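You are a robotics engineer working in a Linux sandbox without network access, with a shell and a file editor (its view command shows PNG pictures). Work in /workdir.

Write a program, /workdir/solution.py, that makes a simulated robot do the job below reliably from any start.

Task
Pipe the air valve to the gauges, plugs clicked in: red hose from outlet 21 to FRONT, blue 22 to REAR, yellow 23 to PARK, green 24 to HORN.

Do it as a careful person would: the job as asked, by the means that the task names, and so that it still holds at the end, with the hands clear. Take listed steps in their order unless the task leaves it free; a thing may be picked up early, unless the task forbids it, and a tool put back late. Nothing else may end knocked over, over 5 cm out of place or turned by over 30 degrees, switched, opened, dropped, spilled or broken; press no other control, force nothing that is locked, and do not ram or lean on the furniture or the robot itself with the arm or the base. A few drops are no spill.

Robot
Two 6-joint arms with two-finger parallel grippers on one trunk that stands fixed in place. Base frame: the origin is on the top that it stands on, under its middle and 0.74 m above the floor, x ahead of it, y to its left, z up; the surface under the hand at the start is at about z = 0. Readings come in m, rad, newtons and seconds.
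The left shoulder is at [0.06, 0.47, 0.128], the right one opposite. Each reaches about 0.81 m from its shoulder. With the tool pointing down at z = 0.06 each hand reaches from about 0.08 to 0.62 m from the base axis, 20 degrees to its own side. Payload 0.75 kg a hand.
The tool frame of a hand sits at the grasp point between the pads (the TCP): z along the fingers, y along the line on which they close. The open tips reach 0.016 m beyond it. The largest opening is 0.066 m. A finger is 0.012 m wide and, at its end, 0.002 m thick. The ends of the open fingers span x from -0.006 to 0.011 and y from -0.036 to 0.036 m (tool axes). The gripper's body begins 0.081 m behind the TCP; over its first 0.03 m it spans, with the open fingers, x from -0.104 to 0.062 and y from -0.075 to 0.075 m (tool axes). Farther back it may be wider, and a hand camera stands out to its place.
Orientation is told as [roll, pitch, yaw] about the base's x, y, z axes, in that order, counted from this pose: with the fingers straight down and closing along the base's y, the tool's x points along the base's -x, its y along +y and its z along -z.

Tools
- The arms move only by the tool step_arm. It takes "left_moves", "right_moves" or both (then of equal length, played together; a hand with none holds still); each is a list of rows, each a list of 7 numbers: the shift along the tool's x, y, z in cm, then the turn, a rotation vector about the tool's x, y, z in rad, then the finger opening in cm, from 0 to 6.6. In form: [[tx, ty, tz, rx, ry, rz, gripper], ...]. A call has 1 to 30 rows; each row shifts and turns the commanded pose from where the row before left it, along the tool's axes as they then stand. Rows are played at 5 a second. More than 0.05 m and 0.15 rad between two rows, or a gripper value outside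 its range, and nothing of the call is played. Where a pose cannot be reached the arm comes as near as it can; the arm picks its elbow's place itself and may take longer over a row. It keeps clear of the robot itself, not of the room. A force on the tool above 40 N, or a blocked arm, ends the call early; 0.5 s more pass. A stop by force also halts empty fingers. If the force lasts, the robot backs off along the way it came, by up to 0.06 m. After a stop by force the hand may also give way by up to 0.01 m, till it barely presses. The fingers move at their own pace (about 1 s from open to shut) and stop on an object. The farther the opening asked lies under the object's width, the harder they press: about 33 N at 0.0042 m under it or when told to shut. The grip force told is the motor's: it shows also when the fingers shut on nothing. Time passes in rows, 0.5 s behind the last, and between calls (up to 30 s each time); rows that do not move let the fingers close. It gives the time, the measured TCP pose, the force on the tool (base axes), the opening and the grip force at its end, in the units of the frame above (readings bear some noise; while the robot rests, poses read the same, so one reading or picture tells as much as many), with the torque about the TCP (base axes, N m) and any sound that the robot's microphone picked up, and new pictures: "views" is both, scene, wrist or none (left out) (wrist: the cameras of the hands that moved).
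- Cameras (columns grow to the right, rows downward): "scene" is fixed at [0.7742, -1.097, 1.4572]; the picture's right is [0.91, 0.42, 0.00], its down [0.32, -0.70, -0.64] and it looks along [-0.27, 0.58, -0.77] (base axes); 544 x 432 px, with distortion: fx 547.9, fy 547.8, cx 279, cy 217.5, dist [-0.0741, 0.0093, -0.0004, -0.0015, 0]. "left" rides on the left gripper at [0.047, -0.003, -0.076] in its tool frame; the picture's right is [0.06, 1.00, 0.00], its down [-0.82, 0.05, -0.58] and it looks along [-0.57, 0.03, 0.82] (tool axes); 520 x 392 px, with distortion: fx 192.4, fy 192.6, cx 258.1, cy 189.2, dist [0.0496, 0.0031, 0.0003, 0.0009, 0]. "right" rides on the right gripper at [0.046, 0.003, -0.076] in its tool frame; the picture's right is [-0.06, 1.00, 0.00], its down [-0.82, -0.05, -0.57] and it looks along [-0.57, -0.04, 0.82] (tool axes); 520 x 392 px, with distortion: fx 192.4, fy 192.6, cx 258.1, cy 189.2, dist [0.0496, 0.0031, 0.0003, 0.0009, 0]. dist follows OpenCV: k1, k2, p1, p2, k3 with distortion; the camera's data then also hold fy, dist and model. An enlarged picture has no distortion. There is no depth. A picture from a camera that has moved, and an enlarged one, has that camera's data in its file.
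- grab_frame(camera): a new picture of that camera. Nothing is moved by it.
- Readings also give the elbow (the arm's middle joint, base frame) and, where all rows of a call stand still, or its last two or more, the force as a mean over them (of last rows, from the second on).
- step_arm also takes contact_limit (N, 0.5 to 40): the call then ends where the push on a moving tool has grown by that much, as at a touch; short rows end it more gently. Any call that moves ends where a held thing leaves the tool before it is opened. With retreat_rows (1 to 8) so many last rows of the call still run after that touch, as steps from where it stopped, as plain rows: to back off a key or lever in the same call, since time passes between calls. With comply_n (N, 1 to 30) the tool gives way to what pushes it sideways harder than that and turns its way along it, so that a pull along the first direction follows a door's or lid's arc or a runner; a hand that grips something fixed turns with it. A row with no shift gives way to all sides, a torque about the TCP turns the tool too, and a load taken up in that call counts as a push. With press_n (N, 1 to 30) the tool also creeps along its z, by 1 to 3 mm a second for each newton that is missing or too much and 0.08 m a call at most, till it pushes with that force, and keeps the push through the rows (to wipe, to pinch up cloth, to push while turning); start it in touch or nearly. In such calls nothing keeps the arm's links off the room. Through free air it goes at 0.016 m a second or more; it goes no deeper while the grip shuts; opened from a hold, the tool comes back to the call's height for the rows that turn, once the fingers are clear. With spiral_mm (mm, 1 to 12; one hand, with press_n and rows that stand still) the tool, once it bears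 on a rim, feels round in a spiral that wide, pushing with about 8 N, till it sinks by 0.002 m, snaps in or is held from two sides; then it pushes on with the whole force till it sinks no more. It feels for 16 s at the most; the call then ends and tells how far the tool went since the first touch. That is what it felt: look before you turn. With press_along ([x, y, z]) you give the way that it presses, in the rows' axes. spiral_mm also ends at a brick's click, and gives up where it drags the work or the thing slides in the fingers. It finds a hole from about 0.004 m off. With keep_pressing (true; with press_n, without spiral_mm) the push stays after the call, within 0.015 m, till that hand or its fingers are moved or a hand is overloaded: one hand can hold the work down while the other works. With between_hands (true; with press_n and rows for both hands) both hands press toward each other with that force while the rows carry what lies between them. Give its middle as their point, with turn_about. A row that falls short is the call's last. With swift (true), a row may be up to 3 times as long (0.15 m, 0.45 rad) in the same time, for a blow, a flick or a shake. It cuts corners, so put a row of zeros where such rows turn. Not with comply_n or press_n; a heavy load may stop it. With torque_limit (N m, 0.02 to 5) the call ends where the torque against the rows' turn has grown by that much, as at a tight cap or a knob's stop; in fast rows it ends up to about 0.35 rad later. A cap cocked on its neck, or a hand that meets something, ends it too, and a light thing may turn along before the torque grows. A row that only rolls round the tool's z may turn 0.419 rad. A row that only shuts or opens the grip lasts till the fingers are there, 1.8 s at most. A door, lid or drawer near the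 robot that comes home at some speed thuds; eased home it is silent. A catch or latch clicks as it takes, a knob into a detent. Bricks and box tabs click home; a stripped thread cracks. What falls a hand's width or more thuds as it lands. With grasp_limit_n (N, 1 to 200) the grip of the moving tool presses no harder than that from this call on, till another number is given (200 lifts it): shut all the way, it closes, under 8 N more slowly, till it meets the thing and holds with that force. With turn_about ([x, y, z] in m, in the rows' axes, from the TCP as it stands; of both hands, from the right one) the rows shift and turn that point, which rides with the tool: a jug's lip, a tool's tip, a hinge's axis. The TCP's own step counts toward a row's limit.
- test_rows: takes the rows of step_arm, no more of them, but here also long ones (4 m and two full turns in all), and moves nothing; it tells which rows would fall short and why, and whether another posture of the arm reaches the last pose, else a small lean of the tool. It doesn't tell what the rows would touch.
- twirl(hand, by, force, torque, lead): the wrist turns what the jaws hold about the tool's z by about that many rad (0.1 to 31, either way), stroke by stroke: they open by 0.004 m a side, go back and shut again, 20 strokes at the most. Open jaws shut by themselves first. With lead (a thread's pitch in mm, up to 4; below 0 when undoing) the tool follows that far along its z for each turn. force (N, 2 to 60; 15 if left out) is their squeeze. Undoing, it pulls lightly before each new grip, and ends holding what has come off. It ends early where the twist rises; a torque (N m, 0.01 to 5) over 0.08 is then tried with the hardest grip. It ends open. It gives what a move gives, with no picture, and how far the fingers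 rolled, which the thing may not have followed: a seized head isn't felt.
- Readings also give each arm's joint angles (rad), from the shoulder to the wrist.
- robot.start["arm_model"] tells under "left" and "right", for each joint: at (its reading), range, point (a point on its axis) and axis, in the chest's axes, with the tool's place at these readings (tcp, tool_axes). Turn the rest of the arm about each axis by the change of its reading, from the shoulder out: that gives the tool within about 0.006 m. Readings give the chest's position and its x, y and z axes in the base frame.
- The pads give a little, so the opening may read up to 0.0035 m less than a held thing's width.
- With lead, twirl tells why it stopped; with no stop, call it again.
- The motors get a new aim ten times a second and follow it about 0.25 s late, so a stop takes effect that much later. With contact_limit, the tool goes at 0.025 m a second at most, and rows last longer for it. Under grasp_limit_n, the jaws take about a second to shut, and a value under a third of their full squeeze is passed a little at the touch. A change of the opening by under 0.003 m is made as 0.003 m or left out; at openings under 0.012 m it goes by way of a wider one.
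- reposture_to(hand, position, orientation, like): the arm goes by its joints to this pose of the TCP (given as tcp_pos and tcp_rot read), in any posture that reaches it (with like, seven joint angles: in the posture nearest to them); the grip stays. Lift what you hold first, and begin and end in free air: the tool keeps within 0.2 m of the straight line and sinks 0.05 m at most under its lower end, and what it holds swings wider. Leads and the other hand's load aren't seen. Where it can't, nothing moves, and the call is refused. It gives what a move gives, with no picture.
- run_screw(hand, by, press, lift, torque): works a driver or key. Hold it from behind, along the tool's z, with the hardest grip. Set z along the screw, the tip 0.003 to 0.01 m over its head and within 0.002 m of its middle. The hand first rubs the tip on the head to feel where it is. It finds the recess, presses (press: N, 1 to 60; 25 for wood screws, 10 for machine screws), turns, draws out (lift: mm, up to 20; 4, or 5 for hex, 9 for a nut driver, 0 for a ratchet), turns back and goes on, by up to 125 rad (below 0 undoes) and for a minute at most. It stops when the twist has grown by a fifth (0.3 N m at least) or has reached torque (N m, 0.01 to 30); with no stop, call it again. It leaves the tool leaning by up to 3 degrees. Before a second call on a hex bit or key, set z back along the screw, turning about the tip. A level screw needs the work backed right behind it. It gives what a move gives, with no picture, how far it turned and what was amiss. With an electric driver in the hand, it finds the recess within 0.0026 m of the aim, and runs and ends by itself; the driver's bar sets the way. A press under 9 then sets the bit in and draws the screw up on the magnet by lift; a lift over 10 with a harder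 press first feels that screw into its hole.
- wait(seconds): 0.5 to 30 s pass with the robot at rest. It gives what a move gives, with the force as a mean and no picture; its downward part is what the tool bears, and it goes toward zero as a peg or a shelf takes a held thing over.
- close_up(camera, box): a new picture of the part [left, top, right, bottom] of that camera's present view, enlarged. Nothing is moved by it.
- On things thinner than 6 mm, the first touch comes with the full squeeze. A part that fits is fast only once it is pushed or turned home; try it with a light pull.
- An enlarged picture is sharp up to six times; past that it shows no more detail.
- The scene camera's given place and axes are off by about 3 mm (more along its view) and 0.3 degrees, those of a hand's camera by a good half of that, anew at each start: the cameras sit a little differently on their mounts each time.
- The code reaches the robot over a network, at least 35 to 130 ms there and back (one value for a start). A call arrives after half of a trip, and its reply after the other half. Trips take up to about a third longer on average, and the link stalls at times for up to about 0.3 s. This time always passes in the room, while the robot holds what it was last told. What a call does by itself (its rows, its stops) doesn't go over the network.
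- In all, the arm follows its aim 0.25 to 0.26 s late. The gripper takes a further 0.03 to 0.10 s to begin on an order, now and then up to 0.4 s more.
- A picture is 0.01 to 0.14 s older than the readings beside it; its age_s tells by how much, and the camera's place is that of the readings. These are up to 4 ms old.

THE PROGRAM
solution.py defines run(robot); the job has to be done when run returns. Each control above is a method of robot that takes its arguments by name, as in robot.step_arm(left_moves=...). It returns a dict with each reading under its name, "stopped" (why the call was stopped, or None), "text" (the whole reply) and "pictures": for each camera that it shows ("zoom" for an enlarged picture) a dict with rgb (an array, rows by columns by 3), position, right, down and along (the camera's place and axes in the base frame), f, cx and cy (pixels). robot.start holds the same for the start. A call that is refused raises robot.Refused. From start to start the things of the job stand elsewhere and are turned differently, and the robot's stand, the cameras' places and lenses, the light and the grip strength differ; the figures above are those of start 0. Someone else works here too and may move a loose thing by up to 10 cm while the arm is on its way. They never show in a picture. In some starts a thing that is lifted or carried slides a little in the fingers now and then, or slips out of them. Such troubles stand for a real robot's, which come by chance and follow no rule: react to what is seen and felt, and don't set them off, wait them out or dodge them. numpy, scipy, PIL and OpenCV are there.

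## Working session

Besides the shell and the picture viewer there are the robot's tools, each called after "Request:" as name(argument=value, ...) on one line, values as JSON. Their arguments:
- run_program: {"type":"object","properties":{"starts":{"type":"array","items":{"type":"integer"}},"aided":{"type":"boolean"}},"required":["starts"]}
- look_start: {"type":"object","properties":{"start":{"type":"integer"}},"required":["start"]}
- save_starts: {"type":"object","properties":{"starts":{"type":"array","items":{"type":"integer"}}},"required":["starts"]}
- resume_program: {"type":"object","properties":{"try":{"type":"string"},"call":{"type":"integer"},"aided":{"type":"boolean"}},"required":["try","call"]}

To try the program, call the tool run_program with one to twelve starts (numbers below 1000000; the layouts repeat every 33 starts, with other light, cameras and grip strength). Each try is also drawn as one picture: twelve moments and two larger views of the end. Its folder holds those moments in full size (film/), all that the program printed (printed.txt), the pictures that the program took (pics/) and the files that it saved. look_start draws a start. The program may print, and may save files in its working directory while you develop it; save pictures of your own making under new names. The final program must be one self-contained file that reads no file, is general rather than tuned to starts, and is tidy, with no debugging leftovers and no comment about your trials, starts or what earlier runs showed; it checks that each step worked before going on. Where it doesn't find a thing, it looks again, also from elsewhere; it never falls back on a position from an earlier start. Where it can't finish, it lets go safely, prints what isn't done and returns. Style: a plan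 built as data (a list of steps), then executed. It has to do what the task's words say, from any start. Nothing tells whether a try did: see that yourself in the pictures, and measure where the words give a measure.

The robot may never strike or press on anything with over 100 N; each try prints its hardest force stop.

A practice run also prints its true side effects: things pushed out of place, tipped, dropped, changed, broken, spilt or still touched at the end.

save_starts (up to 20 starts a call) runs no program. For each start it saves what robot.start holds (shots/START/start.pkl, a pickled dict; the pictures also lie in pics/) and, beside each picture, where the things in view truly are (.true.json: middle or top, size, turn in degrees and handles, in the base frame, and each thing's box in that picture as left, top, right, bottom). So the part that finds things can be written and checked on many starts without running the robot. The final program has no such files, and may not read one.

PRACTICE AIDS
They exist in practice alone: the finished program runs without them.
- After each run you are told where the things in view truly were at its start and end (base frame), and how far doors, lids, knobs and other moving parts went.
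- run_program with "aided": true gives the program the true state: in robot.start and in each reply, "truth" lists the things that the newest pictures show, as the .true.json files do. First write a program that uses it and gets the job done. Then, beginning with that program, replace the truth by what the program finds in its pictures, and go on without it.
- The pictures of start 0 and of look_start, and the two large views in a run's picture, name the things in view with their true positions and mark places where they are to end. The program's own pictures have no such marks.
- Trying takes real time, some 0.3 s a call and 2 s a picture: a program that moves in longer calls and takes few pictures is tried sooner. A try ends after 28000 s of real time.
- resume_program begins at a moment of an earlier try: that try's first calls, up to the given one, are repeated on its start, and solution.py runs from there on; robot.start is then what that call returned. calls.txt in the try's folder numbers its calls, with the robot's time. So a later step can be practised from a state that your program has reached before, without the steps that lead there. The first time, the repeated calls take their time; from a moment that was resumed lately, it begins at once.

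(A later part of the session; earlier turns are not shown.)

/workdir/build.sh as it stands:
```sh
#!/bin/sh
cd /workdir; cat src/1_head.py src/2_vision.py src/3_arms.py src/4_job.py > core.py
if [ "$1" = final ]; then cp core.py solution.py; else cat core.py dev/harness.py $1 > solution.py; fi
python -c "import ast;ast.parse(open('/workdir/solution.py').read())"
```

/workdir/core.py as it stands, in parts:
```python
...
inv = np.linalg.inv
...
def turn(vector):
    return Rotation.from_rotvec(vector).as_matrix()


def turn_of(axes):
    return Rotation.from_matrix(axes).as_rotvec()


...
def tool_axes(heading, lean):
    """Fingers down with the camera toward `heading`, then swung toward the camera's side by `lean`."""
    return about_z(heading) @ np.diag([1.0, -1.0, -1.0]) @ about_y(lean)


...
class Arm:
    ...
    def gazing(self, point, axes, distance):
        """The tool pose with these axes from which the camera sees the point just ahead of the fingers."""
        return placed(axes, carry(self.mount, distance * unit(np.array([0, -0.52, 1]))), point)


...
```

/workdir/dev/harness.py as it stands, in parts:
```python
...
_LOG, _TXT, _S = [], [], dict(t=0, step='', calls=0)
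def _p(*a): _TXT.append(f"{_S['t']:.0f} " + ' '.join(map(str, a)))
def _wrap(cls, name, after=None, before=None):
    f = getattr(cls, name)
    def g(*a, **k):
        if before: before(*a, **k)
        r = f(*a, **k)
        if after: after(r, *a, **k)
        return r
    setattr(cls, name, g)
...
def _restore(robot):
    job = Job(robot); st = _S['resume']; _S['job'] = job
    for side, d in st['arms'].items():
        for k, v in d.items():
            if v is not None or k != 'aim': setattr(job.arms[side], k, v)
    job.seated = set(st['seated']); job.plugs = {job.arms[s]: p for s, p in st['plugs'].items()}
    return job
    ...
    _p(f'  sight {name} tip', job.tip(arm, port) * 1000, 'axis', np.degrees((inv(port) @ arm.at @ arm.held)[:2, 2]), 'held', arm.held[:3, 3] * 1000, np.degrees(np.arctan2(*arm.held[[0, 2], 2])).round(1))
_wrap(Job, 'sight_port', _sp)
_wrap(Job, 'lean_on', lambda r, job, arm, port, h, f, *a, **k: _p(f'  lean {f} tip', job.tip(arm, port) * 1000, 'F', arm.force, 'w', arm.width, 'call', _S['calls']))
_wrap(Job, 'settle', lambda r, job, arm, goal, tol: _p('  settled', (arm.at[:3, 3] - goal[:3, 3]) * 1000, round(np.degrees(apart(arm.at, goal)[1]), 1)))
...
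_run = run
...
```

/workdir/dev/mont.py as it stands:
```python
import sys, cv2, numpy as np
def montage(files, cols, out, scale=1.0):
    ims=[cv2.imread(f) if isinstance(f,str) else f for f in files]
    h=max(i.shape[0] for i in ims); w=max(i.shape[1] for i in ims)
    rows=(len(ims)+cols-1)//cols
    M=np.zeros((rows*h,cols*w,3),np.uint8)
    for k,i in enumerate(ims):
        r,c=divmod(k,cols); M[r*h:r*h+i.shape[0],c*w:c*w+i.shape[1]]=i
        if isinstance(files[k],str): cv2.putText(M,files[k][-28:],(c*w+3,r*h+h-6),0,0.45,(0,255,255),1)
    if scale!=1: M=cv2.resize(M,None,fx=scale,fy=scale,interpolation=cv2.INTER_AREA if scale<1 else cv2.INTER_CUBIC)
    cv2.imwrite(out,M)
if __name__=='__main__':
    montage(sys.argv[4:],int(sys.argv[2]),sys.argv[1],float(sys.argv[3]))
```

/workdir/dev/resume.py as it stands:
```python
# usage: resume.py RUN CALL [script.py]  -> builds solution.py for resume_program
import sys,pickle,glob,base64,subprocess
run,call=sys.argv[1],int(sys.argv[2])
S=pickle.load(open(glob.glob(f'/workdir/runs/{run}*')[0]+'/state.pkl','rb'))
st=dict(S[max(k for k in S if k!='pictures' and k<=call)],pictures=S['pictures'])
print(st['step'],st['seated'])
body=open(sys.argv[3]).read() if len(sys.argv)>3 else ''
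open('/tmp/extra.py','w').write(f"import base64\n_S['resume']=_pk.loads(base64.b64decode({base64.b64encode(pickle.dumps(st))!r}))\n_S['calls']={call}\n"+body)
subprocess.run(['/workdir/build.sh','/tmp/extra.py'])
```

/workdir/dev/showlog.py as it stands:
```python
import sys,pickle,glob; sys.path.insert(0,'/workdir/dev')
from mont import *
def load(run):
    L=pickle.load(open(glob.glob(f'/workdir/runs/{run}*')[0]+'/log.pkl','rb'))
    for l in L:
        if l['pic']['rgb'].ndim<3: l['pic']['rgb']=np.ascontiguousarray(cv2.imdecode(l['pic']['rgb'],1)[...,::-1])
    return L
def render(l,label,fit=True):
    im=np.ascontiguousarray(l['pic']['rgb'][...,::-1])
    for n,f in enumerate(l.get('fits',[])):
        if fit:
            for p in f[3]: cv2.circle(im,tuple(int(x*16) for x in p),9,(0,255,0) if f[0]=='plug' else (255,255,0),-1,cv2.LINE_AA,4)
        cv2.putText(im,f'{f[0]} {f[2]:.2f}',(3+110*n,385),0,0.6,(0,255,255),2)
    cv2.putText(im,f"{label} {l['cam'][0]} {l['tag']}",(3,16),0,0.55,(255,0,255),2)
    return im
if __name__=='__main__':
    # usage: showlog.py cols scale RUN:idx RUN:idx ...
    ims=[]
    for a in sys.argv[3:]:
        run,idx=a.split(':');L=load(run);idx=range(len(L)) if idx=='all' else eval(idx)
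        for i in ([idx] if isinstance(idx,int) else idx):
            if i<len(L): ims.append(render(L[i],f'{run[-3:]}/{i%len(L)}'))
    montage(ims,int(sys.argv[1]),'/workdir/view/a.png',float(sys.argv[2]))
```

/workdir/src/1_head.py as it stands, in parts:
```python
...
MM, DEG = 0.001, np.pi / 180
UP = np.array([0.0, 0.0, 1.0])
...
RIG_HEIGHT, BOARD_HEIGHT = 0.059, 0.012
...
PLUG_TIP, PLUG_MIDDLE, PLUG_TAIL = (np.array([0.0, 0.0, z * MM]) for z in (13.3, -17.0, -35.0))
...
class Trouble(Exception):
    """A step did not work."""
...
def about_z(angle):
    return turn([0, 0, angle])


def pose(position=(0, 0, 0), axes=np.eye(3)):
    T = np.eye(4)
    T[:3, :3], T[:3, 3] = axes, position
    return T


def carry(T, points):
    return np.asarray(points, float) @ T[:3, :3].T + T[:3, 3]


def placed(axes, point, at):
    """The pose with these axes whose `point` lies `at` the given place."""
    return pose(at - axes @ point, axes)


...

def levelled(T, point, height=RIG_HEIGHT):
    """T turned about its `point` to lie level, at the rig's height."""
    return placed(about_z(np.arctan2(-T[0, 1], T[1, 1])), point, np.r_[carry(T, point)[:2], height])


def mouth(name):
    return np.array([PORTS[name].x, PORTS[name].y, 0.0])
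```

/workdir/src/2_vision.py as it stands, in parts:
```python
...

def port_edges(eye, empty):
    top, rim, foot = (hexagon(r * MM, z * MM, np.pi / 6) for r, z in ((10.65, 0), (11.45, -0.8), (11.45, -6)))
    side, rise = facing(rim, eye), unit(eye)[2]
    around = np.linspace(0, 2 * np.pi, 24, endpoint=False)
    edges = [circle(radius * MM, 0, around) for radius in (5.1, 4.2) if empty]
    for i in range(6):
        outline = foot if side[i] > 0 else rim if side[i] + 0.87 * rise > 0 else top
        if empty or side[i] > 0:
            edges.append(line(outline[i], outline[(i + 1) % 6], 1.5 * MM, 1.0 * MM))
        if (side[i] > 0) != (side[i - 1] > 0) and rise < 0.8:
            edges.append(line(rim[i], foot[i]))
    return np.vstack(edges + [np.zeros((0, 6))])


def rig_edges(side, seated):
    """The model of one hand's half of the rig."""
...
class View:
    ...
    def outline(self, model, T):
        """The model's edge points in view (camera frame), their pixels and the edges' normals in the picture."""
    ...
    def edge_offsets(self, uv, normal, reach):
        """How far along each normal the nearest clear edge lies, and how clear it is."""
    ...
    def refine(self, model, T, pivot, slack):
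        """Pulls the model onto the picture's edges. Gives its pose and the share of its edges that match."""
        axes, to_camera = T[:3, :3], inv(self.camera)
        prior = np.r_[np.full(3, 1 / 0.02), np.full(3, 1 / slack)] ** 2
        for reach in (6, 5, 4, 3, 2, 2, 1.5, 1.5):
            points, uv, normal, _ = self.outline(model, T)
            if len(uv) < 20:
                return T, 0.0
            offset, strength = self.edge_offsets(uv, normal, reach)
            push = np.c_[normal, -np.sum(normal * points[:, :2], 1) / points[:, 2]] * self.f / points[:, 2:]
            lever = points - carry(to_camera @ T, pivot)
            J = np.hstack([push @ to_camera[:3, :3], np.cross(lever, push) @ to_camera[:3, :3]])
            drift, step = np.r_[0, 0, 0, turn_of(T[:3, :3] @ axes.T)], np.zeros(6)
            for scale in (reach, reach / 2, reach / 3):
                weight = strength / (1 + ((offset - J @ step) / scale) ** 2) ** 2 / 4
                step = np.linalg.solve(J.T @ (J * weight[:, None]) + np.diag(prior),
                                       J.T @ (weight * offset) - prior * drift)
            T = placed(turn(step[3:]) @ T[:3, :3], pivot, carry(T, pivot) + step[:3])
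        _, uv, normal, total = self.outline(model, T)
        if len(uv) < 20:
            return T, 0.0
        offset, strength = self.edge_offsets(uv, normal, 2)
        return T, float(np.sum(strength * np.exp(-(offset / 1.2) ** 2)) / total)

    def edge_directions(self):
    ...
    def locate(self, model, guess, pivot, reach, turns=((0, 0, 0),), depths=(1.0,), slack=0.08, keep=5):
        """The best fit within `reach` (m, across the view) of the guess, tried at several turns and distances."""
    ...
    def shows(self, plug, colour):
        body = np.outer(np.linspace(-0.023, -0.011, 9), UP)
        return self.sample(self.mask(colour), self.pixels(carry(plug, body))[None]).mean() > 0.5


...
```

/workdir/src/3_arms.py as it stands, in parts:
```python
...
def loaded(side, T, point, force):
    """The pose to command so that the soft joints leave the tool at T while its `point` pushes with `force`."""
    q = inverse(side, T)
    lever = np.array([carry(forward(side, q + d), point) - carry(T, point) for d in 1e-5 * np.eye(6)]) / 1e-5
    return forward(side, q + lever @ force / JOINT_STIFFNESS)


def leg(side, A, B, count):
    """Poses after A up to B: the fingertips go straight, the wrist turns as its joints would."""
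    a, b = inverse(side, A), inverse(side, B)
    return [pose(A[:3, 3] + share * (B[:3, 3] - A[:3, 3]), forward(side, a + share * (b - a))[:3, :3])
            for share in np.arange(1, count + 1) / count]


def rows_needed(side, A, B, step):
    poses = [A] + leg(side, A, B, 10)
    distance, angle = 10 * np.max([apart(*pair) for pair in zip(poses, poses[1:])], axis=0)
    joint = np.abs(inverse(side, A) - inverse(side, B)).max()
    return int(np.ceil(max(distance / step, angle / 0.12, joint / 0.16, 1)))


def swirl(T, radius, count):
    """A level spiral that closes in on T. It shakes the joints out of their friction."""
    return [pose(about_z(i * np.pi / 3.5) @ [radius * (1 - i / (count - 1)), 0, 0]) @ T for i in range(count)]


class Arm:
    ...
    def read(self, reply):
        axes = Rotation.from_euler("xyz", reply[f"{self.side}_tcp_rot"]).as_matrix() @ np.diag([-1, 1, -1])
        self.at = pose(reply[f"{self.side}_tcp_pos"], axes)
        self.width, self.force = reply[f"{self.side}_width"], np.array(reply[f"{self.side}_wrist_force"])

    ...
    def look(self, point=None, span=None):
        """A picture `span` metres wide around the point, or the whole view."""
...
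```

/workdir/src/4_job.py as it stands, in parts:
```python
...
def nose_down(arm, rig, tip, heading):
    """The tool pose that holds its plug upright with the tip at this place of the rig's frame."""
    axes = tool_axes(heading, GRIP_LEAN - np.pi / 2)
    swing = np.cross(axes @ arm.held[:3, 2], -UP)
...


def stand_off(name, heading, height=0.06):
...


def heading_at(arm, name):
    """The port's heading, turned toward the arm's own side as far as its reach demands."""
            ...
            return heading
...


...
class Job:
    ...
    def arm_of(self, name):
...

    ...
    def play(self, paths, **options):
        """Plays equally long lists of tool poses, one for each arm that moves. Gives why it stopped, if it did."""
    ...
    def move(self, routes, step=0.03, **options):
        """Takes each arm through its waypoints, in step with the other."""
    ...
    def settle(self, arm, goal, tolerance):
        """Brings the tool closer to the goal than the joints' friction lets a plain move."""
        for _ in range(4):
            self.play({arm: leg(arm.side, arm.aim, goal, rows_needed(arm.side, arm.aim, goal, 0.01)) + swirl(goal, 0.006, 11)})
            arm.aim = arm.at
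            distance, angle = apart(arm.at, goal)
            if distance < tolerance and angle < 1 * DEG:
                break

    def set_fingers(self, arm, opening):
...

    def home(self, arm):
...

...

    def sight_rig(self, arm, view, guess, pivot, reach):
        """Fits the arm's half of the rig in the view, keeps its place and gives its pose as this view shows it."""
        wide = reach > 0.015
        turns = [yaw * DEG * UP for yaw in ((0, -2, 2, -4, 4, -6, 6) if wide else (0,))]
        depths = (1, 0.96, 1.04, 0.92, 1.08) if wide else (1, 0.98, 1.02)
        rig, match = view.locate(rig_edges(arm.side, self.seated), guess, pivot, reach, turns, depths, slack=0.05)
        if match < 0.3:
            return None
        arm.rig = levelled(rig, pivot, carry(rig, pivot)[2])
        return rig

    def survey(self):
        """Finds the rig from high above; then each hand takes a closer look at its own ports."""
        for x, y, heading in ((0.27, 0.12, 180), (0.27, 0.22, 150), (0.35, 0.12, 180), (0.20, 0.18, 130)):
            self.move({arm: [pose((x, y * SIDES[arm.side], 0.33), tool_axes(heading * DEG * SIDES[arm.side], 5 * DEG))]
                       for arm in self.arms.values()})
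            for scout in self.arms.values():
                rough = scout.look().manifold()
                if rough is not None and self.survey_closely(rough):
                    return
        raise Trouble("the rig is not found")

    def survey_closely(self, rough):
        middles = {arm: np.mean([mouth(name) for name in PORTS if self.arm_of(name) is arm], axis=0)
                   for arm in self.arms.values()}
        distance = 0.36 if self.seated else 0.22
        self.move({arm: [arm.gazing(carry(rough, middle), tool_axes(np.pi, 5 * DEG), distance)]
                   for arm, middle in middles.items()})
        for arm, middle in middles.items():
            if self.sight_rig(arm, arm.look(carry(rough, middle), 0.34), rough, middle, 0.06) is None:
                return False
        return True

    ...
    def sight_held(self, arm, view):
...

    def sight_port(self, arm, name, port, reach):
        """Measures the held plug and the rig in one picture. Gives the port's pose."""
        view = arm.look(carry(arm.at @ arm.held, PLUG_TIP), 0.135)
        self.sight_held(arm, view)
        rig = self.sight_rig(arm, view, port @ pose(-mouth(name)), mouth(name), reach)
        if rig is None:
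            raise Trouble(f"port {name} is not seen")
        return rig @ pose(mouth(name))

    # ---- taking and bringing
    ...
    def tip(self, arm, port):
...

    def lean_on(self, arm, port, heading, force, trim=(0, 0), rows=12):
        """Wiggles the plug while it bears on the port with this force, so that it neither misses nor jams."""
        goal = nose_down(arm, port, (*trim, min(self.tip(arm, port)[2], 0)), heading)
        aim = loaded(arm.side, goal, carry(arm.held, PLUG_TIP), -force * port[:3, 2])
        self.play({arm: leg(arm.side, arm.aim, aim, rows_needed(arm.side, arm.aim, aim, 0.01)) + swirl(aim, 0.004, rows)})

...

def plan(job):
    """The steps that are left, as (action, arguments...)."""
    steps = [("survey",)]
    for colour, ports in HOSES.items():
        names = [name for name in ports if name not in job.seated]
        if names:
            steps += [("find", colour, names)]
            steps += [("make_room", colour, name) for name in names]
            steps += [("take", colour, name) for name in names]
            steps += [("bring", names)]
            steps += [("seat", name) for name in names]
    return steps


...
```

```bash
cd /workdir
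python - <<'EOF'
p='src/2_vision.py'; s=open(p).read()
s=s.replace('''        _, uv, normal, total = self.outline(model, T)
        if len(uv) < 20:
            return T, 0.0
        offset, strength = self.edge_offsets(uv, normal, 2)
        return T, float(np.sum(strength * np.exp(-(offset / 1.2) ** 2)) / total)
''','''        return T, self.match(model, T)

    def match(self, model, T):
        """The share of the model's edges that the picture shows."""
        _, uv, normal, total = self.outline(model, T)
        if len(uv) < 20:
            return 0.0
        offset, strength = self.edge_offsets(uv, normal, 2)
        return float(np.sum(strength * np.exp(-(offset / 1.2) ** 2)) / total)
''')
s=s.replace('''"""Pulls the model onto the picture's edges. Gives its pose and the share of its edges that match."""''','''"""Pulls the model onto the picture's edges. Gives its pose and how well it matches."""''')
s=s.replace("def port_edges(eye, empty):","def port_edges(eye, empty=True):")
open(p,'w').write(s)

p='src/4_job.py'; s=open(p).read()
old=s[s.index('    def sight_rig('):s.index('    def survey(self)')]
new='''    def sight_rig(self, arm, view, guess, pivot, reach):
        """Fits the arm's half of the rig in the view. Gives its pose as this view shows it, and the match."""
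        wide = reach > 0.015
        turns = [yaw * DEG * UP for yaw in ((0, -2, 2, -4, 4, -6, 6) if wide else (0,))]
        depths = (1, 0.96, 1.04, 0.92, 1.08) if wide else (1, 0.98, 1.02)
        return view.locate(rig_edges(arm.side, self.seated), guess, pivot, reach, turns, depths, slack=0.05)

'''
s=s.replace(old,new)
s=s.replace('''            if self.sight_rig(arm, arm.look(carry(rough, middle), 0.34), rough, middle, 0.06) is None:
                return False
''','''            rig, match = self.sight_rig(arm, arm.look(carry(rough, middle), 0.34), rough, middle, 0.06)
            if match < 0.3:
                return False
            arm.rig = levelled(rig, middle)
''')
s=s.replace('''        rig = self.sight_rig(arm, view, port @ pose(-mouth(name)), mouth(name), reach)
        if rig is None:
            raise Trouble(f"port {name} is not seen")
        return rig @ pose(mouth(name))
''','''        rig, _ = self.sight_rig(arm, view, port @ pose(-mouth(name)), mouth(name), reach)
        port = rig @ pose(mouth(name))
        if view.match(port_edges, port) < 0.4:
            raise Trouble(f"port {name} is not seen")
        arm.rig = levelled(rig, mouth(name))
        return port
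''')
old=s[s.index('    def lean_on('):s.index('def plan(job)')]
new='''    def lean_on(self, arm, port, heading, force, radius, approach=1):
        """Wiggles the plug while it bears on the port with this force (port's axes), so it neither misses nor jams."""
        goal = nose_down(arm, port, min(self.tip(arm, port)[2], 0) * UP, heading)
        aim = loaded(arm.side, goal, carry(arm.held, PLUG_TIP), port[:3, :3] @ force)
        count = max(approach, rows_needed(arm.side, arm.aim, aim, 0.01))
        self.play({arm: leg(arm.side, arm.aim, aim, count) + swirl(aim, radius) + [aim] * 2})

    def enter(self, arm, name, heading):
        """Sets the nose into the port's mouth. Gives the port's pose."""
        port = self.sight_port(arm, name, arm.rig @ pose(mouth(name)), 0.035)
        for _ in range(3):
            self.move({arm: [nose_down(arm, port, 0.018 * UP, heading)]}, step=0.015)
            port = self.sight_port(arm, name, port, 0.012)
            self.settle(arm, nose_down(arm, port, 0.007 * UP, heading), 0.002)
            port = self.sight_port(arm, name, port, 0.004)
            for force, radius in ((4, 0.007), (5, 0.009), (5, 0.012)):
                self.lean_on(arm, port, heading, -force * UP, radius, approach=3)
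                *across, height = self.tip(arm, port)
                if np.linalg.norm(across) > 0.007:
                    break
                if height < -0.0035:
                    self.sight_held(arm, arm.look(carry(arm.at @ arm.held, PLUG_TIP), 0.135))
                    return port @ pose([*self.tip(arm, port)[:2], 0])
        raise Trouble(f"the plug does not enter port {name}")

    def push(self, arm, port, heading):
        """Pushes harder and harder, free of side force, till the plug clicks or slides in the fingers."""
        self.snapped, force = False, np.zeros(3)
        for force[2] in (-11, -16, -20, -23, -26, -29, -32, -35):
            self.lean_on(arm, port, heading, force, 0.004)
            if self.snapped or self.tip(arm, port)[2] < -0.016:
                break
            force[:2] += 0.5 * (arm.force @ port[:3, :3])[:2]
        return self.snapped

    def holds(self, arm, port, heading):
        """Whether the plug stays in at a light pull."""
        self.lean_on(arm, port, heading, 4 * UP, 0.003)
        return self.tip(arm, port)[2] < -0.008

    def seat(self, name):
        arm = self.arm_of(name)
        heading = heading_at(arm, name)
        port = self.enter(arm, name, heading)
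        if not (self.push(arm, port, heading) and self.holds(arm, port, heading)):
            raise Trouble(f"the plug does not click into port {name}")
        self.seated.add(name)
        self.move({arm: [arm.at]}, step=0.008)
        back = [nose_down(arm, port, about_z(heading) @ [0.04, 0, height], heading) for height in (0.0, 0.06)]
        if arm.side == "right":
            back.append(nose_down(arm, arm.rig, stand_off(name, heading, 0.22), heading))
        arm.held = None
        self.set_fingers(arm, 2.6)
        self.move({arm: back + [self.home(arm)]})


'''
s=s.replace(old,new)
s=s.replace("swirl(goal, 0.006, 11)","swirl(goal, 0.006)")
open(p,'w').write(s)
p='src/3_arms.py'; s=open(p).read()
s=s.replace('''def swirl(T, radius, count):
    """A level spiral that closes in on T. It shakes the joints out of their friction."""
''','''def swirl(T, radius):
    """A level spiral that closes in on T. It shakes the joints out of their friction."""
    count = 3 + round(radius / (0.55 * MM))
''')
open(p,'w').write(s)
p='src/1_head.py'; s=open(p).read()
s=s.replace('''def levelled(T, point, height=RIG_HEIGHT):
    """T turned about its `point` to lie level, at the rig's height."""
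    return placed(about_z(np.arctan2(-T[0, 1], T[1, 1])), point, np.r_[carry(T, point)[:2], height])''','''def levelled(T, point):
    """T turned about its `point` to lie level."""
    return placed(about_z(np.arctan2(-T[0, 1], T[1, 1])), point, carry(T, point))''')
open(p,'w').write(s)
p='dev/harness.py'; s=open(p).read()
s=s.replace("_p(f'  lean {f} tip'","_p(f'  lean {f} r{a[0]*1000:.0f} tip'")
s=s.replace("_wrap(Job, 'sight_port', _sp)","""_wrap(Job, 'sight_port', _sp)
_wrap(View, 'match', lambda r, v, model, T: _p(f'    port match {r:.2f}') if model is port_edges else None)""")
open(p,'w').write(s)
EOF
./build.sh
```

```text
(no output)
```

Request:
run_program(starts=[8,0,7,10])

```text
start 8: the program ran to its end; ended at 45 s after 29 calls; force stops 0; side effects: air red hose a is still touched; picture: runs/023_start8/film.png
truly, at the start (base frame, m): red air hose middle [0.378, -0.034, 0.016]; red hose plug middle [0.383, -0.287, 0.019], turned -88.0 degrees; red hose plug middle [0.375, 0.22, 0.019], turned -87.0 degrees; blue air hose middle [0.458, -0.033, 0.016]; blue hose plug middle [0.463, -0.286, 0.019], turned -88.0 degrees; blue hose plug middle [0.455, 0.221, 0.019], turned -88.0 degrees; yellow air hose middle [0.339, -0.098, 0.016]; yellow hose plug middle [0.344, -0.352, 0.019], turned -88.0 degrees; yellow hose plug middle [0.336, 0.155, 0.019], turned -88.0 degrees; green air hose middle [0.419, -0.097, 0.016]; green hose plug middle [0.424, -0.351, 0.019], turned -88.0 degrees; green hose plug middle [0.416, 0.156, 0.019], turned -88.0 degrees; air valve test rig middle [0.233, -0.068, 0.058], turned 91.0 degrees; air valve job board middle [0.321, -0.067, 0.006], turned 91.0 degrees
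truly, at the end (base frame, m): red air hose middle [0.375, -0.026, 0.055]; red hose plug middle [0.375, -0.267, 0.078], turned 125.0 degrees; red hose plug middle [0.367, 0.221, 0.019], turned -67.0 degrees; blue air hose middle [0.458, -0.033, 0.016]; blue hose plug middle [0.463, -0.286, 0.019], turned -88.0 degrees; blue hose plug middle [0.455, 0.221, 0.019], turned -88.0 degrees; yellow air hose middle [0.339, -0.098, 0.016]; yellow hose plug middle [0.344, -0.352, 0.019], turned -88.0 degrees; yellow hose plug middle [0.336, 0.155, 0.019], turned -88.0 degrees; green air hose middle [0.419, -0.097, 0.016]; green hose plug middle [0.424, -0.351, 0.019], turned -89.0 degrees; green hose plug middle [0.416, 0.156, 0.019], turned -88.0 degrees; air valve job board middle [0.321, -0.067, 0.006], turned 91.0 degrees; air valve test rig middle [0.233, -0.068, 0.058], turned 91.0 degrees
44s [bring ['21', 'FRONT']] the plug slipped out of the left hand
EXC Trouble('the plug slipped out of the left hand')
seated 0 real 63

start 0: the program ran to its end; ended at 297 s after 128 calls; force stops 0; side effects: air blue hose b is still touched; picture: runs/023_start0/film.png
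truly, at the start (base frame, m): red air hose middle [0.403, 0.028, 0.016]; red hose plug middle [0.418, -0.225, 0.019], turned -86.0 degrees; red hose plug middle [0.39, 0.281, 0.019], turned -85.0 degrees; blue air hose middle [0.483, 0.033, 0.016]; blue hose plug middle [0.498, -0.22, 0.019], turned -86.0 degrees; blue hose plug middle [0.47, 0.286, 0.019], turned -85.0 degrees; yellow air hose middle [0.367, -0.038, 0.016]; yellow hose plug middle [0.381, -0.291, 0.019], turned -86.0 degrees; yellow hose plug middle [0.353, 0.215, 0.019], turned -85.0 degrees; green air hose middle [0.446, -0.033, 0.016]; green hose plug middle [0.461, -0.286, 0.019], turned -86.0 degrees; green hose plug middle [0.433, 0.22, 0.019], turned -85.0 degrees; air valve test rig middle [0.26, -0.012, 0.058], turned 93.0 degrees; air valve job board middle [0.347, -0.007, 0.006], turned 93.0 degrees
truly, at the end (base frame, m): red air hose middle [0.292, -0.047, 0.195]; red hose plug middle [0.3, -0.159, 0.07], turned 92.0 degrees; red hose plug middle [0.277, 0.065, 0.07], turned 103.0 degrees; blue air hose middle [0.281, 0.04, 0.19]; blue hose plug middle [0.271, 0.176, 0.076], turned 113.0 degrees; yellow air hose middle [0.367, -0.038, 0.016]; yellow hose plug middle [0.381, -0.291, 0.019], turned -84.0 degrees; yellow hose plug middle [0.353, 0.215, 0.019], turned -88.0 degrees; green air hose middle [0.445, -0.034, 0.016]; green hose plug middle [0.461, -0.287, 0.019], turned -86.0 degrees; green hose plug middle [0.425, 0.218, 0.019], turned -85.0 degrees; air valve test rig middle [0.259, -0.011, 0.058], turned 93.0 degrees; air valve job board middle [0.347, -0.007, 0.006], turned 93.0 degrees
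297s [seat REAR] the plug does not click into port REAR
EXC Trouble('the plug does not click into port REAR')
seated 3 real 515

start 7: the program ran to its end; ended at 103 s after 50 calls; force stops 0; side effects: air red hose b is still touched; picture: runs/023_start7/film.png
truly, at the start (base frame, m): red air hose middle [0.408, 0.01, 0.016]; red hose plug middle [0.42, -0.243, 0.019], turned -87.0 degrees; red hose plug middle [0.398, 0.263, 0.019], turned -86.0 degrees; blue air hose middle [0.488, 0.013, 0.016]; blue hose plug middle [0.5, -0.24, 0.019], turned -86.0 degrees; blue hose plug middle [0.478, 0.267, 0.019], turned -86.0 degrees; yellow air hose middle [0.371, -0.056, 0.016]; yellow hose plug middle [0.383, -0.309, 0.019], turned -87.0 degrees; yellow hose plug middle [0.361, 0.198, 0.019], turned -86.0 degrees; green air hose middle [0.451, -0.052, 0.016]; green hose plug middle [0.462, -0.306, 0.019], turned -87.0 degrees; green hose plug middle [0.441, 0.201, 0.019], turned -86.0 degrees; air valve test rig middle [0.264, -0.028, 0.058], turned 92.0 degrees; air valve job board middle [0.352, -0.024, 0.006], turned 92.0 degrees
truly, at the end (base frame, m): red air hose middle [0.315, -0.055, 0.228]; red hose plug middle [0.303, -0.177, 0.07], turned 102.0 degrees; red hose plug middle [0.324, 0.088, 0.157], turned 79.0 degrees; blue air hose middle [0.488, 0.013, 0.016]; blue hose plug middle [0.5, -0.24, 0.019], turned -85.0 degrees; blue hose plug middle [0.478, 0.267, 0.019], turned -86.0 degrees; yellow air hose middle [0.371, -0.056, 0.016]; yellow hose plug middle [0.383, -0.309, 0.019], turned -87.0 degrees; yellow hose plug middle [0.361, 0.198, 0.019], turned -86.0 degrees; green air hose middle [0.451, -0.052,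 0.016]; green hose plug middle [0.462, -0.306, 0.019], turned -85.0 degrees; green hose plug middle [0.441, 0.201, 0.019], turned -86.0 degrees; air valve test rig middle [0.265, -0.028, 0.058], turned 92.0 degrees; air valve job board middle [0.352, -0.025, 0.006], turned 92.0 degrees
102s [seat FRONT] port FRONT is not seen
EXC Trouble('port FRONT is not seen')
seated 1 real 169

start 10: the program ran to its end; ended at 55 s after 35 calls; force stops 0; side effects: air red hose a is still touched; picture: runs/023_start10/film.png
truly, at the start (base frame, m): red air hose middle [0.382, 0.184, 0.016]; red hose plug middle [0.379, -0.07, 0.019], turned -90.0 degrees; red hose plug middle [0.387, 0.437, 0.019], turned -89.0 degrees; blue air hose middle [0.462, 0.182, 0.016]; blue hose plug middle [0.459, -0.071, 0.019], turned -90.0 degrees; blue hose plug middle [0.467, 0.436, 0.019], turned -89.0 degrees; yellow air hose middle [0.341, 0.12, 0.016]; yellow hose plug middle [0.338, -0.133, 0.019], turned -90.0 degrees; yellow hose plug middle [0.346, 0.374, 0.019], turned -89.0 degrees; green air hose middle [0.421, 0.119, 0.016]; green hose plug middle [0.418, -0.134, 0.019], turned -90.0 degrees; green hose plug middle [0.426, 0.372, 0.019], turned -89.0 degrees; air valve test rig middle [0.237, 0.154, 0.058], turned 89.0 degrees; air valve job board middle [0.325, 0.153, 0.006], turned 89.0 degrees
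truly, at the end (base frame, m): red air hose middle [0.38, 0.158, 0.016]; red hose plug middle [0.375, -0.095, 0.02], turned -82.0 degrees; red hose plug middle [0.388, 0.412, 0.019], turned -92.0 degrees; blue air hose middle [0.462, 0.182, 0.016]; blue hose plug middle [0.459, -0.071, 0.019], turned -90.0 degrees; blue hose plug middle [0.467, 0.436, 0.019], turned -90.0 degrees; yellow air hose middle [0.341, 0.12, 0.016]; yellow hose plug middle [0.338, -0.133, 0.019], turned -90.0 degrees; yellow hose plug middle [0.346, 0.374, 0.019], turned -89.0 degrees; green air hose middle [0.421, 0.119, 0.016]; green hose plug middle [0.418, -0.134, 0.019], turned -90.0 degrees; green hose plug middle [0.426, 0.372, 0.019], turned -89.0 degrees; air valve job board middle [0.325, 0.153, 0.006], turned 89.0 degrees; air valve test rig middle [0.237, 0.154, 0.058], turned 89.0 degrees
54s [take red FRONT] the red plug is no longer where it was
EXC Trouble('the red plug is no longer where it was')
seated 0 real 62
```

```bash
cd /workdir && sed -n '/STEP take red FRONT/,/TROUBLE/p' runs/023_start8/trace.txt | cut -c1-200; echo; sed -n '/STEP seat 21/,/TROUBLE/p' runs/023_start0/trace.txt | grep -v "moved\|pic.*plug" | cut -c1-200; echo;  sed -n '/STEP seat FRONT/,/TROUBLE/p' runs/023_start7/trace.txt | cut -c1-200; echo; sed -n '/STEP make_room/,/TROUBLE/p' runs/023_start10/trace.txt | cut -c1-200
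```

```text
24 STEP take red FRONT call 18
27     moved left [-1.1 -1.4 -1.6]
27     pic 10 plug q 0.64 d [-2.2  3.4 -6. ] rot [6.4 1.3 0.3]
29     moved left [-0.3  0.8 -2.5]
29     pic 11 plug q 0.67 d [ 0.3  1.  -0.9] rot [-1.5  0.   0.4]
36   settled [-0.8  0.1 -1.8] 0.2
39     moved left [ 1.4 -3.7  8.8]
41     pic 12 plug q 0.67 d [-0.2  2.3  0.9] rot [-2.2  2.2  0.2]
41   gripped left lean 38 w 0.0152 held [17.7 -0.2 23.8] 49.9 z 0.0239
41 STEP bring ['21', 'FRONT'] call 27
44   !! call 28 stopped in row 9 (left hand): the held thing left the tool; the commanded pose is now the measured one []
44 TROUBLE the plug slipped out of the left hand

54 STEP seat 21 call 30
54     pic 13 rig q 0.86 d [-7.9  0.9 -5. ] rot [-2.  -1.   0.8]
54     port match 0.93
54   sight 21 tip [ 12.9 -49.   69.5] axis [-0.6  0.4] held [16.6 -1.7 20.5] 54.1
57     pic 14 rig q 0.72 d [-0.5  2.5  2.6] rot [ 0.3 -0.3  0.2]
57     port match 0.89
57   sight 21 tip [ 1.7 -5.7 20.3] axis [0.1 0.4] held [16.3 -1.7 21.1] 53.5
64   settled [-0.1  0.3  0.4] 0.2
64     pic 15 rig q 0.65 d [-0.4  0.5 -0.1] rot [0.  0.  0.1]
64     port match 0.86
64   sight 21 tip [ 0.  -0.9  7.7] axis [-0.1 -0.1] held [16.5 -1.7 20.5] 53.5
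70   lean [-0. -0. -4.] r7 tip [-0.1  0.2 -2.5] F [2.3 1.7 0.7] w 0.0154 call 37
75   lean [-0. -0. -5.] r9 tip [-0.4 -1.1 -6.1] F [0.5 0.1 1.4] w 0.015 call 38
79   lean [  0.   0. -11.] r4 tip [ 0.2  0.1 -7.3] F [-0.6  0.1  9.8] w 0.015 call 40
82   lean [ -0.2  -0.1 -16. ] r4 tip [ 0.3 -0.  -7.9] F [ 0.8  0.3 15.1] w 0.015 call 41
85   lean [  0.4  -0.2 -20. ] r4 tip [ 0.1  0.1 -8.7] F [-0.6  1.7 18.3] w 0.015 call 42
88   !! call 43  ['heard: snap']
88   lean [  0.3   0.4 -23. ] r4 tip [  0.1  -0.2 -12.9] F [ 1.6  6.2 17.7] w 0.015 call 43
92   lean [0. 0. 4.] r3 tip [  0.1  -0.2 -12.9] F [-0.2  0.3 -5.9] w 0.015 call 44
98 STEP seat FRONT call 47
98     pic 17 rig q 0.36 d [-13.3   2.3  -9.8] rot [ 3.   0.6 -2.5]
98     port match 0.69
98   sight FRONT tip [22.5 42.  63.2] axis [0.7 0.6] held [20.2  1.  19.3] 58.1
101     pic 18 rig q 0.38 d [-0.2 -2.5  3.2] rot [-0.2 -0.9 -0.4]
101     port match 0.76
101   sight FRONT tip [ 0.7  4.4 13.5] axis [-0.3  0.5] held [20.1  1.1 19.5] 57.9
108   settled [-0.6  0.3 -1.4] 0.4
108     pic 19 rig q 0.38 d [-0.4 -0.5  0.1] rot [-0.1 -0.5 -0.1]
108     port match 0.77
108   sight FRONT tip [-0.8  0.3  5.6] axis [-0.4  0.4] held [20.1  1.1 19.4] 58.0
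114   lean [-0. -0. -4.] r7 tip [ 0.1 -0.  -2.9] F [ 0.  -1.2  0.7] w 0.015 call 54
119   lean [-0. -0. -5.] r9 tip [-0.2  0.1 -5.3] F [ 2.2 -1.2  0.6] w 0.0134 call 55
123   lean [  0.   0. -11.] r4 tip [ 0.8  0.8 -7.2] F [ 1.8 -2.7  7.6] w 0.0134 call 57
126   lean [  1.   -1.2 -16. ] r4 tip [ 0.7  0.7 -8.5] F [-0.7 -2.9 12.5] w 0.0134 call 58
129   lean [  0.7  -2.3 -20. ] r4 tip [ 1.   0.6 -9.1] F [-1.   1.9 18.6] w 0.0134 call 59
132   lean [  0.4  -0.9 -23. ] r4 tip [ 0.8  0.5 -9.5] F [-1.1 -2.  21.7] w 0.0134 call 60
136   lean [ -0.   -1.4 -26. ] r4 tip [ 0.8  0.5 -9.5] F [ 0.2 -1.1 24.6] w 0.0134 call 61
139   lean [  0.3  -1.4 -29. ] r4 tip [  0.8   0.9 -12.1] F [ 1.  -3.1 23.7] w 0.0134 call 62
142   lean [  1.   -2.4 -32. ] r4 tip [  0.8   0.8 -12.6] F [-0.7 -3.  27.4] w 0.0134 call 63
145   !! call 64  ['heard: snap']
145   lean [  0.8  -3.2 -35. ] r4 tip [  0.7   0.4 -13.8] F [ 1.7 -4.  30. ] w 0.0134 call 64
149   lean [0. 0. 4.] r3 tip [  0.8   0.2 -13.9] F [-0.5  1.9 -5.9] w 0.0134 call 65
154 STEP find blue ['22', 'REAR'] call 68
156 STEP make_room blue 22 call 73
156 STEP make_room blue REAR call 73
156 STEP take blue 22 call 73
171   settled [ 0.4 -0.2  1.8] 0.3
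176   gripped right lean 38 w 0.0154 held [16.7 -1.7 21. ] 53.0 z 0.0286
176 STEP take blue REAR call 82
188   settled [-1.1  0.4 -1.2] 0.4
192   gripped left lean 38 w 0.0154 held [17.1  1.3 19.5] 49.6 z 0.032
192 STEP bring ['22', 'REAR'] call 91
204 STEP seat 22 call 93
204     pic 31 rig q 0.37 d [4.9 5.5 8.4] rot [-0.1 -1.6  0.9]
204     port match 0.90
204   sight 22 tip [-42.1 -22.   55.5] axis [-3.2 -0.5] held [16.9 -1.7 21.3] 54.8
206     pic 32 rig q 0.31 d [-1.9  0.3 -1.1] rot [-0.2  0.5  0.2]
206     port match 0.88
206   sight 22 tip [-1.7 -4.8 16.5] axis [ 0.1 -0.8] held [16.9 -1.7 21.2] 54.7
214   settled [-0.4 -0.7  0. ] 0.3
214     pic 33 rig q 0.30 d [-0.2 -0.2 -0.5] rot [-0.6  0.3 -0.4]
214     port match 0.86
214   sight 22 tip [-0.9 -0.8  7.6] axis [-0.2  0.2] held [17.  -1.7 21. ] 55.2
220   lean [-0. -0. -4.] r7 tip [-0.6  0.2 -2.4] F [ 1.4  2.8 -1. ] w 0.0154 call 100
225   lean [-0. -0. -5.] r9 tip [-0.7  0.2 -4.4] F [0.2 0.  3. ] w 0.0154 call 101
229   lean [  0.   0. -11.] r4 tip [ 0.1  0.  -7.1] F [1.4 1.3 5.7] w 0.0154 call 103
232   lean [  0.8   0.5 -16. ] r4 tip [ 0.4  0.3 -8.3] F [ 0.4  1.1 14. ] w 0.0154 call 104
236   lean [  1.1   0.9 -20. ] r4 tip [ 0.2  0.3 -9.1] F [-1.  -0.3 18.2] w 0.0154 call 105
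239   !! call 106  ['heard: snap']
239   lean [  0.7   0.7 -23. ] r4 tip [  0.3   0.4 -13.5] F [ 3.   5.7 16.5] w 0.0154 call 106
242   lean [0. 0. 4.] r3 tip [  0.4   0.5 -13.4] F [ 0.  -1.7 -5.5] w 0.0154 call 107
250 STEP seat REAR call 110
250     pic 35 rig q 0.55 d [-4.6  4.9 -0.3] rot [3.3 0.6 0.5]
250     port match 0.64
250   sight REAR tip [ 7.8 37.  53.1] axis [-0.3 -2.1] held [17.   1.1 21. ] 50.0
253     pic 36 rig q 0.48 d [ 0.8 -3.7  1.8] rot [-0.3  0.5 -0.1]
253     port match 0.61
253   sight REAR tip [ 0.1  6.5 15.8] axis [0.9 0.6] held [17.   1.1 21.1] 50.1
261   settled [ 0.  -0.7 -0.5] 0.1
261     pic 37 rig q 0.44 d [-0.6 -2.1 -1. ] rot [-0.6 -1.8 -0.4]
261     port match 0.70
261   sight REAR tip [0.1 1.1 7.3] axis [-1.6  2.2] held [17.2  1.1 21.2] 51.8
266   lean [-0. -0. -4.] r7 tip [-0.1  2.7 -3.2] F [ 2.1  0.2 -0.7] w 0.0134 call 117
271   lean [-0. -0. -5.] r9 tip [ 0.   2.7 -6.5] F [ 1.6 -1.3  1.1] w 0.0134 call 118
275   lean [  0.   0. -11.] r4 tip [-1.4 -1.6 -6.5] F [ 1.1 -3.8  9. ] w 0.0134 call 120
278   lean [  0.6  -1.7 -16. ] r4 tip [-1.5 -1.7 -6.6] F [ 0.5 -3.7 13.7] w 0.0134 call 121
282   lean [  0.9  -3.3 -20. ] r4 tip [-1.5 -1.8 -6.6] F [ 1.  -4.  15.4] w 0.0134 call 122
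285   lean [  1.5  -5.  -23. ] r4 tip [-1.6 -1.8 -6.7] F [ 0.2 -2.9 21.8] w 0.0134 call 123
288   lean [  1.7  -6.  -26. ] r4 tip [-1.5 -1.9 -6.8] F [ 0.1 -1.8 22.6] w 0.0134 call 124
291   lean [  1.9  -6.4 -29. ] r4 tip [-1.6 -1.9 -6.9] F [ 1.  -2.9 24.7] w 0.0134 call 125
294   lean [  2.5  -7.4 -32. ] r4 tip [-1.5 -2.  -7. ] F [ 1.7 -2.8 26.8] w 0.0134 call 126
297   lean [  3.5  -8.2 -35. ] r4 tip [-1.5 -2.  -7.4] F [-2.8 -1.6 30.8] w 0.0134 call 127
297 TROUBLE the plug does not click into port REAR

102 STEP seat FRONT call 48
102     pic 17 plug q 0.79 d [-0.  -0.1 -0. ] rot [0.5 0.  3.6]
102     pic 17 rig q 0.17 d [-26.5   2.3 -22. ] rot [ 3.8  1.5 -2.5]
102     port match 0.18
102 TROUBLE port FRONT is not seen

9 STEP make_room red 21 call 10
14     moved right [-1.4 -1.4  2.5]
14     pic 7 plug q 0.71 d [ 1.7 -2.7 -4.6] rot [-0.9  0.4 -0.1]
15     moved right [0.8 1.9 8.5]
15     pic 8 plug q 0.72 d [ 0.3 -0.6 -0.5] rot [-0.   0.  -0.1]
23   settled [-0.4 -0.   1.3] 0.3
26     moved right [-0.6  0.2 10.1]
28     pic 9 plug q 0.68 d [ 0.4 -0.7 -0.4] rot [ 0.1  1.3 -0. ]
28   gripped right lean 15 w 0.0153 held [18.7 -0.4 13.7] 75.0 z 0.029
30     moved right [-0.   1.5 -6.8]
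33     moved right [-1.2  0.2 11.9]
35     moved right [ -1.7  -2.9 -13.3]
35 STEP make_room red FRONT call 23
35 STEP take red 21 call 23
37     moved right [ 1.  -1.9  0.6]
37     pic 10 plug q 0.73 d [-1.3  0.6 -2. ] rot [-0.1  1.5  0.2]
38     moved right [1.  2.1 5.6]
38     pic 11 plug q 0.78 d [ 0.9 -0.5 -0.4] rot [ 1.1 -0.1  0.1]
46   settled [ 0.1 -0.5  1.9] 0.3
49     moved right [-1.9  1.4 10.6]
51     pic 12 plug q 0.78 d [ 0.9 -1.7 -2.3] rot [-0.9 11.2 -0.1]
51   gripped right lean 38 w 0.015 held [15.8 -0.4 25.1] 53.0 z 0.0289
51 STEP take red FRONT call 32
54     moved left [-0.5 -3.7  2. ]
54     pic 13 plug q 0.41 d [ 20.8 -26.2  10.7] rot [-2.9 -4.3 -2.3]
54 TROUBLE the red plug is no longer where it was
```

```bash
cd /workdir && python dev/showlog.py 3 1.0 023_start8:12 023_start7:17 023_start10:13 023_start0:"range(37,40)"
```

```text
(no output)
```

View /workdir/view/a.png

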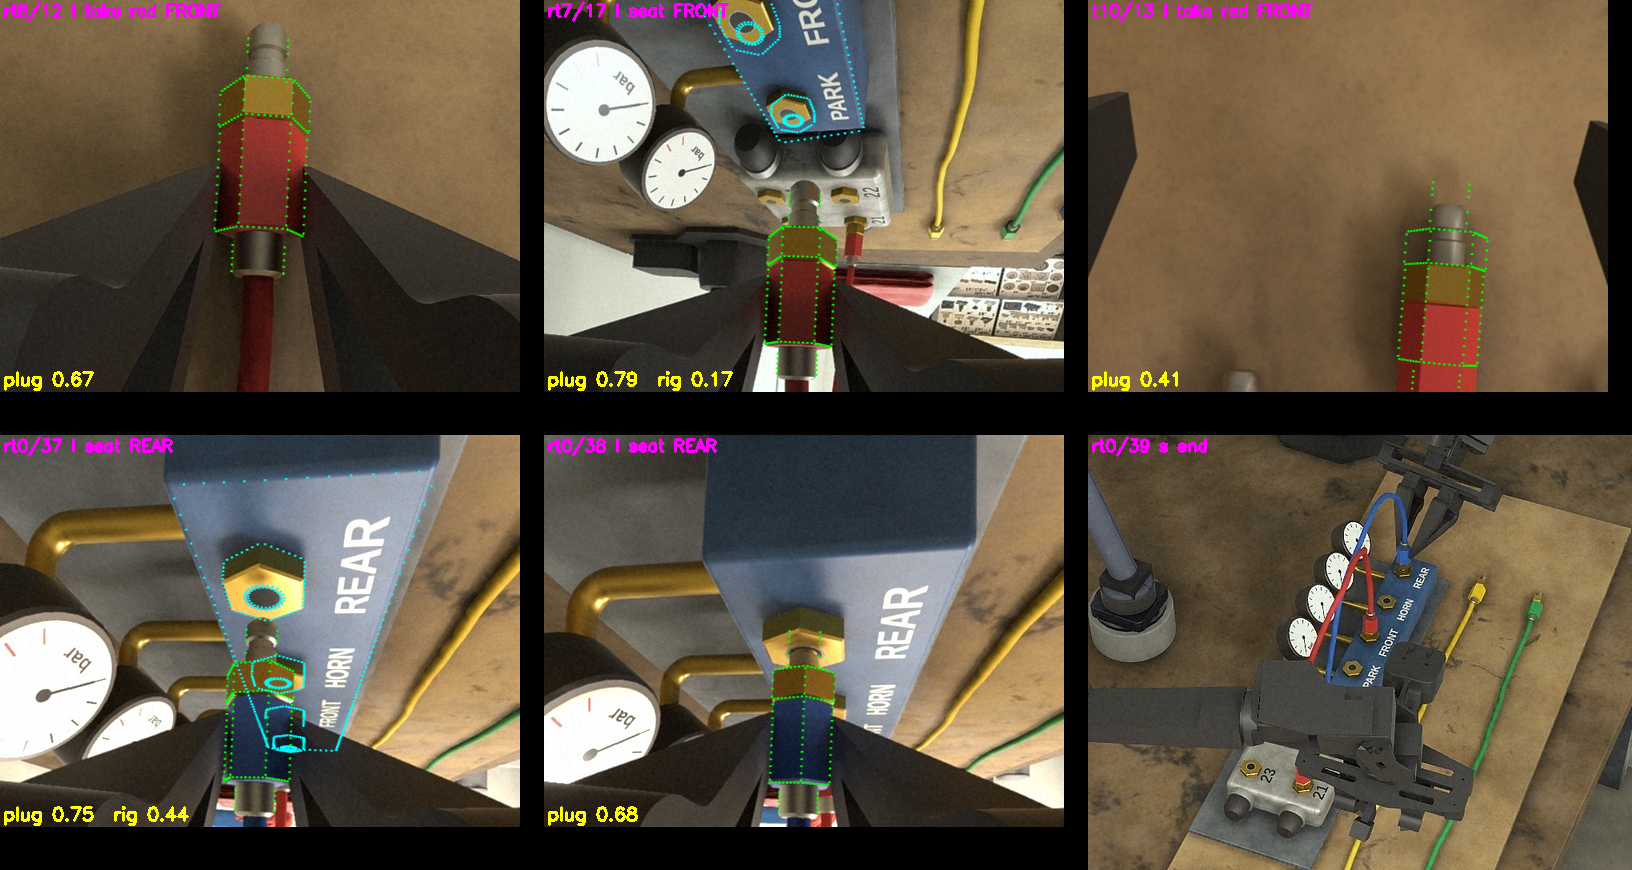

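```bash
cd /workdir && grep -h "gripped\|^.*sight.*tip \[ *-\?[0-9.]* *-\?[0-9.]* *[5-9][0-9]\.\|pic 1[37] plug\|pic 3[15] plug" runs/023_start0/trace.txt runs/023_start7/trace.txt | cut -c1-150; head -8 runs/023_start7/trace.txt; cat > dev/x3.py <<'EOF'
def _run(R):
    job=_restore(R); name='REAR'; arm=job.arm_of(name); heading=heading_at(arm,name)
    port=_S['resume']['port']; port=port@pose([-0.0014,-0.0016,0])
    _p('port axis',np.degrees(port[:2,2]),'plug axis',np.degrees((arm.at@arm.held)[:2,2]))
    tipp=carry(arm.held,PLUG_TIP)
    other=job.arms['right']; tgt=port[:3,3]+[0,0,0.02]
    job.move({other:[other.gazing(tgt,tool_axes(0*DEG,-30*DEG)@np.eye(3),0.30)]}) if False else None
    def push(f,tilt,r=0.004):
        P=port@pose(min(job.tip(arm,port)[2],0)*UP,turn(np.r_[tilt,0]*DEG))
        goal=nose_down(arm,P,(0,0,0),heading)
        aim=loaded(arm.side,goal,tipp,-f*port[:3,2])
        job.play({arm:leg(arm.side,arm.aim,aim,rows_needed(arm.side,arm.aim,aim,0.01))+swirl(aim,r)+[aim]*2})
        _p(f'push {f} tilt',tilt,'tip',job.tip(arm,port)*1000,'F',arm.force,'w',arm.width,'axis',np.degrees((inv(port)@arm.at@arm.held)[:2,2]))
    def see():
        h=arm.held.copy(); job.sight_held(arm,arm.look(carry(arm.at@arm.held,PLUG_TIP),0.135))
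        _p('   held tip shift',(carry(inv(h)@arm.held,PLUG_TIP)-PLUG_TIP)*1000,'rot',np.degrees(turn_of((inv(h)@arm.held)[:3,:3]))); arm.held=h
    for tilt in ((0,0),(3,0),(-3,0),(0,3),(0,-3),(0,0),(6,0),(-6,0),(0,6),(0,-6),(0,0)):
        push(16,np.array(tilt,float))
        if tilt==(0,0): see()
    for f in (20,23,26,29):
        push(f,np.zeros(2))
        if job.snapped: break
    see()
EOF
python dev/resume.py 023_start0 121 dev/x3.py
```

```text
28   gripped right lean 38 w 0.0154 held [16.2 -1.7 21.2] 52.5 z 0.0282
44   gripped left lean 38 w 0.0154 held [19.7  1.3 19.6] 55.0 z 0.0304
54     pic 13 plug q 0.78 d [ 0.1 -0.2  0.1] rot [-1.6  0.1 -1.6]
54   sight 21 tip [ 12.9 -49.   69.5] axis [-0.6  0.4] held [16.6 -1.7 20.5] 54.1
98     pic 17 plug q 0.77 d [-0.2 -0.5 -0.2] rot [ 3.1 -0.4  6.5]
98   sight FRONT tip [22.5 42.  63.2] axis [0.7 0.6] held [20.2  1.  19.3] 58.1
176   gripped right lean 38 w 0.0154 held [16.7 -1.7 21. ] 53.0 z 0.0286
192   gripped left lean 38 w 0.0154 held [17.1  1.3 19.5] 49.6 z 0.032
204     pic 31 plug q 0.71 d [ 0.6  0.3 -0.4] rot [-0.8  1.6  0.5]
204   sight 22 tip [-42.1 -22.   55.5] axis [-3.2 -0.5] held [16.9 -1.7 21.3] 54.8
250     pic 35 plug q 0.76 d [-0.2 -1.3 -0.9] rot [ 0.7  0.6 17.3]
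250   sight REAR tip [ 7.8 37.  53.1] axis [-0.3 -2.1] held [17.   1.1 21. ] 50.0
27   gripped right lean 38 w 0.0151 held [18.1 -0.9 22.9] 53.4 z 0.0285
45   gripped left lean 38 w 0.0151 held [17.9 -1.9 22.6] 52.8 z 0.0322
54     pic 13 plug q 0.76 d [ 0.2 -1.   0.4] rot [-0.4  0.1  3.7]
54   sight 21 tip [  3.6 -48.4  63.4] axis [-1.7 -1.4] held [18.4 -0.9 21.8] 53.8
102     pic 17 plug q 0.79 d [-0.  -0.1 -0. ] rot [0.5 0.  3.6]
0 STEP survey  call 0
1     moved right [ 2.3  1.2 -7.1]
1     moved left [ 0.7  2.1 -0.4]
4     moved right [-0.8  3.5 -1.5]
4     moved left [1.  0.7 4. ]
4     pic 1 rig q 0.79 d [ 0.3 26.1  1.9] rot [ 3.5 -0.   0.9]
4     pic 2 rig q 0.70 d [26.2 32.1 -4.6] rot [ 3.  -6.4 -4. ]
4 STEP find red ['21', 'FRONT'] call 5
seat REAR {'FRONT', '22', '21'}
```

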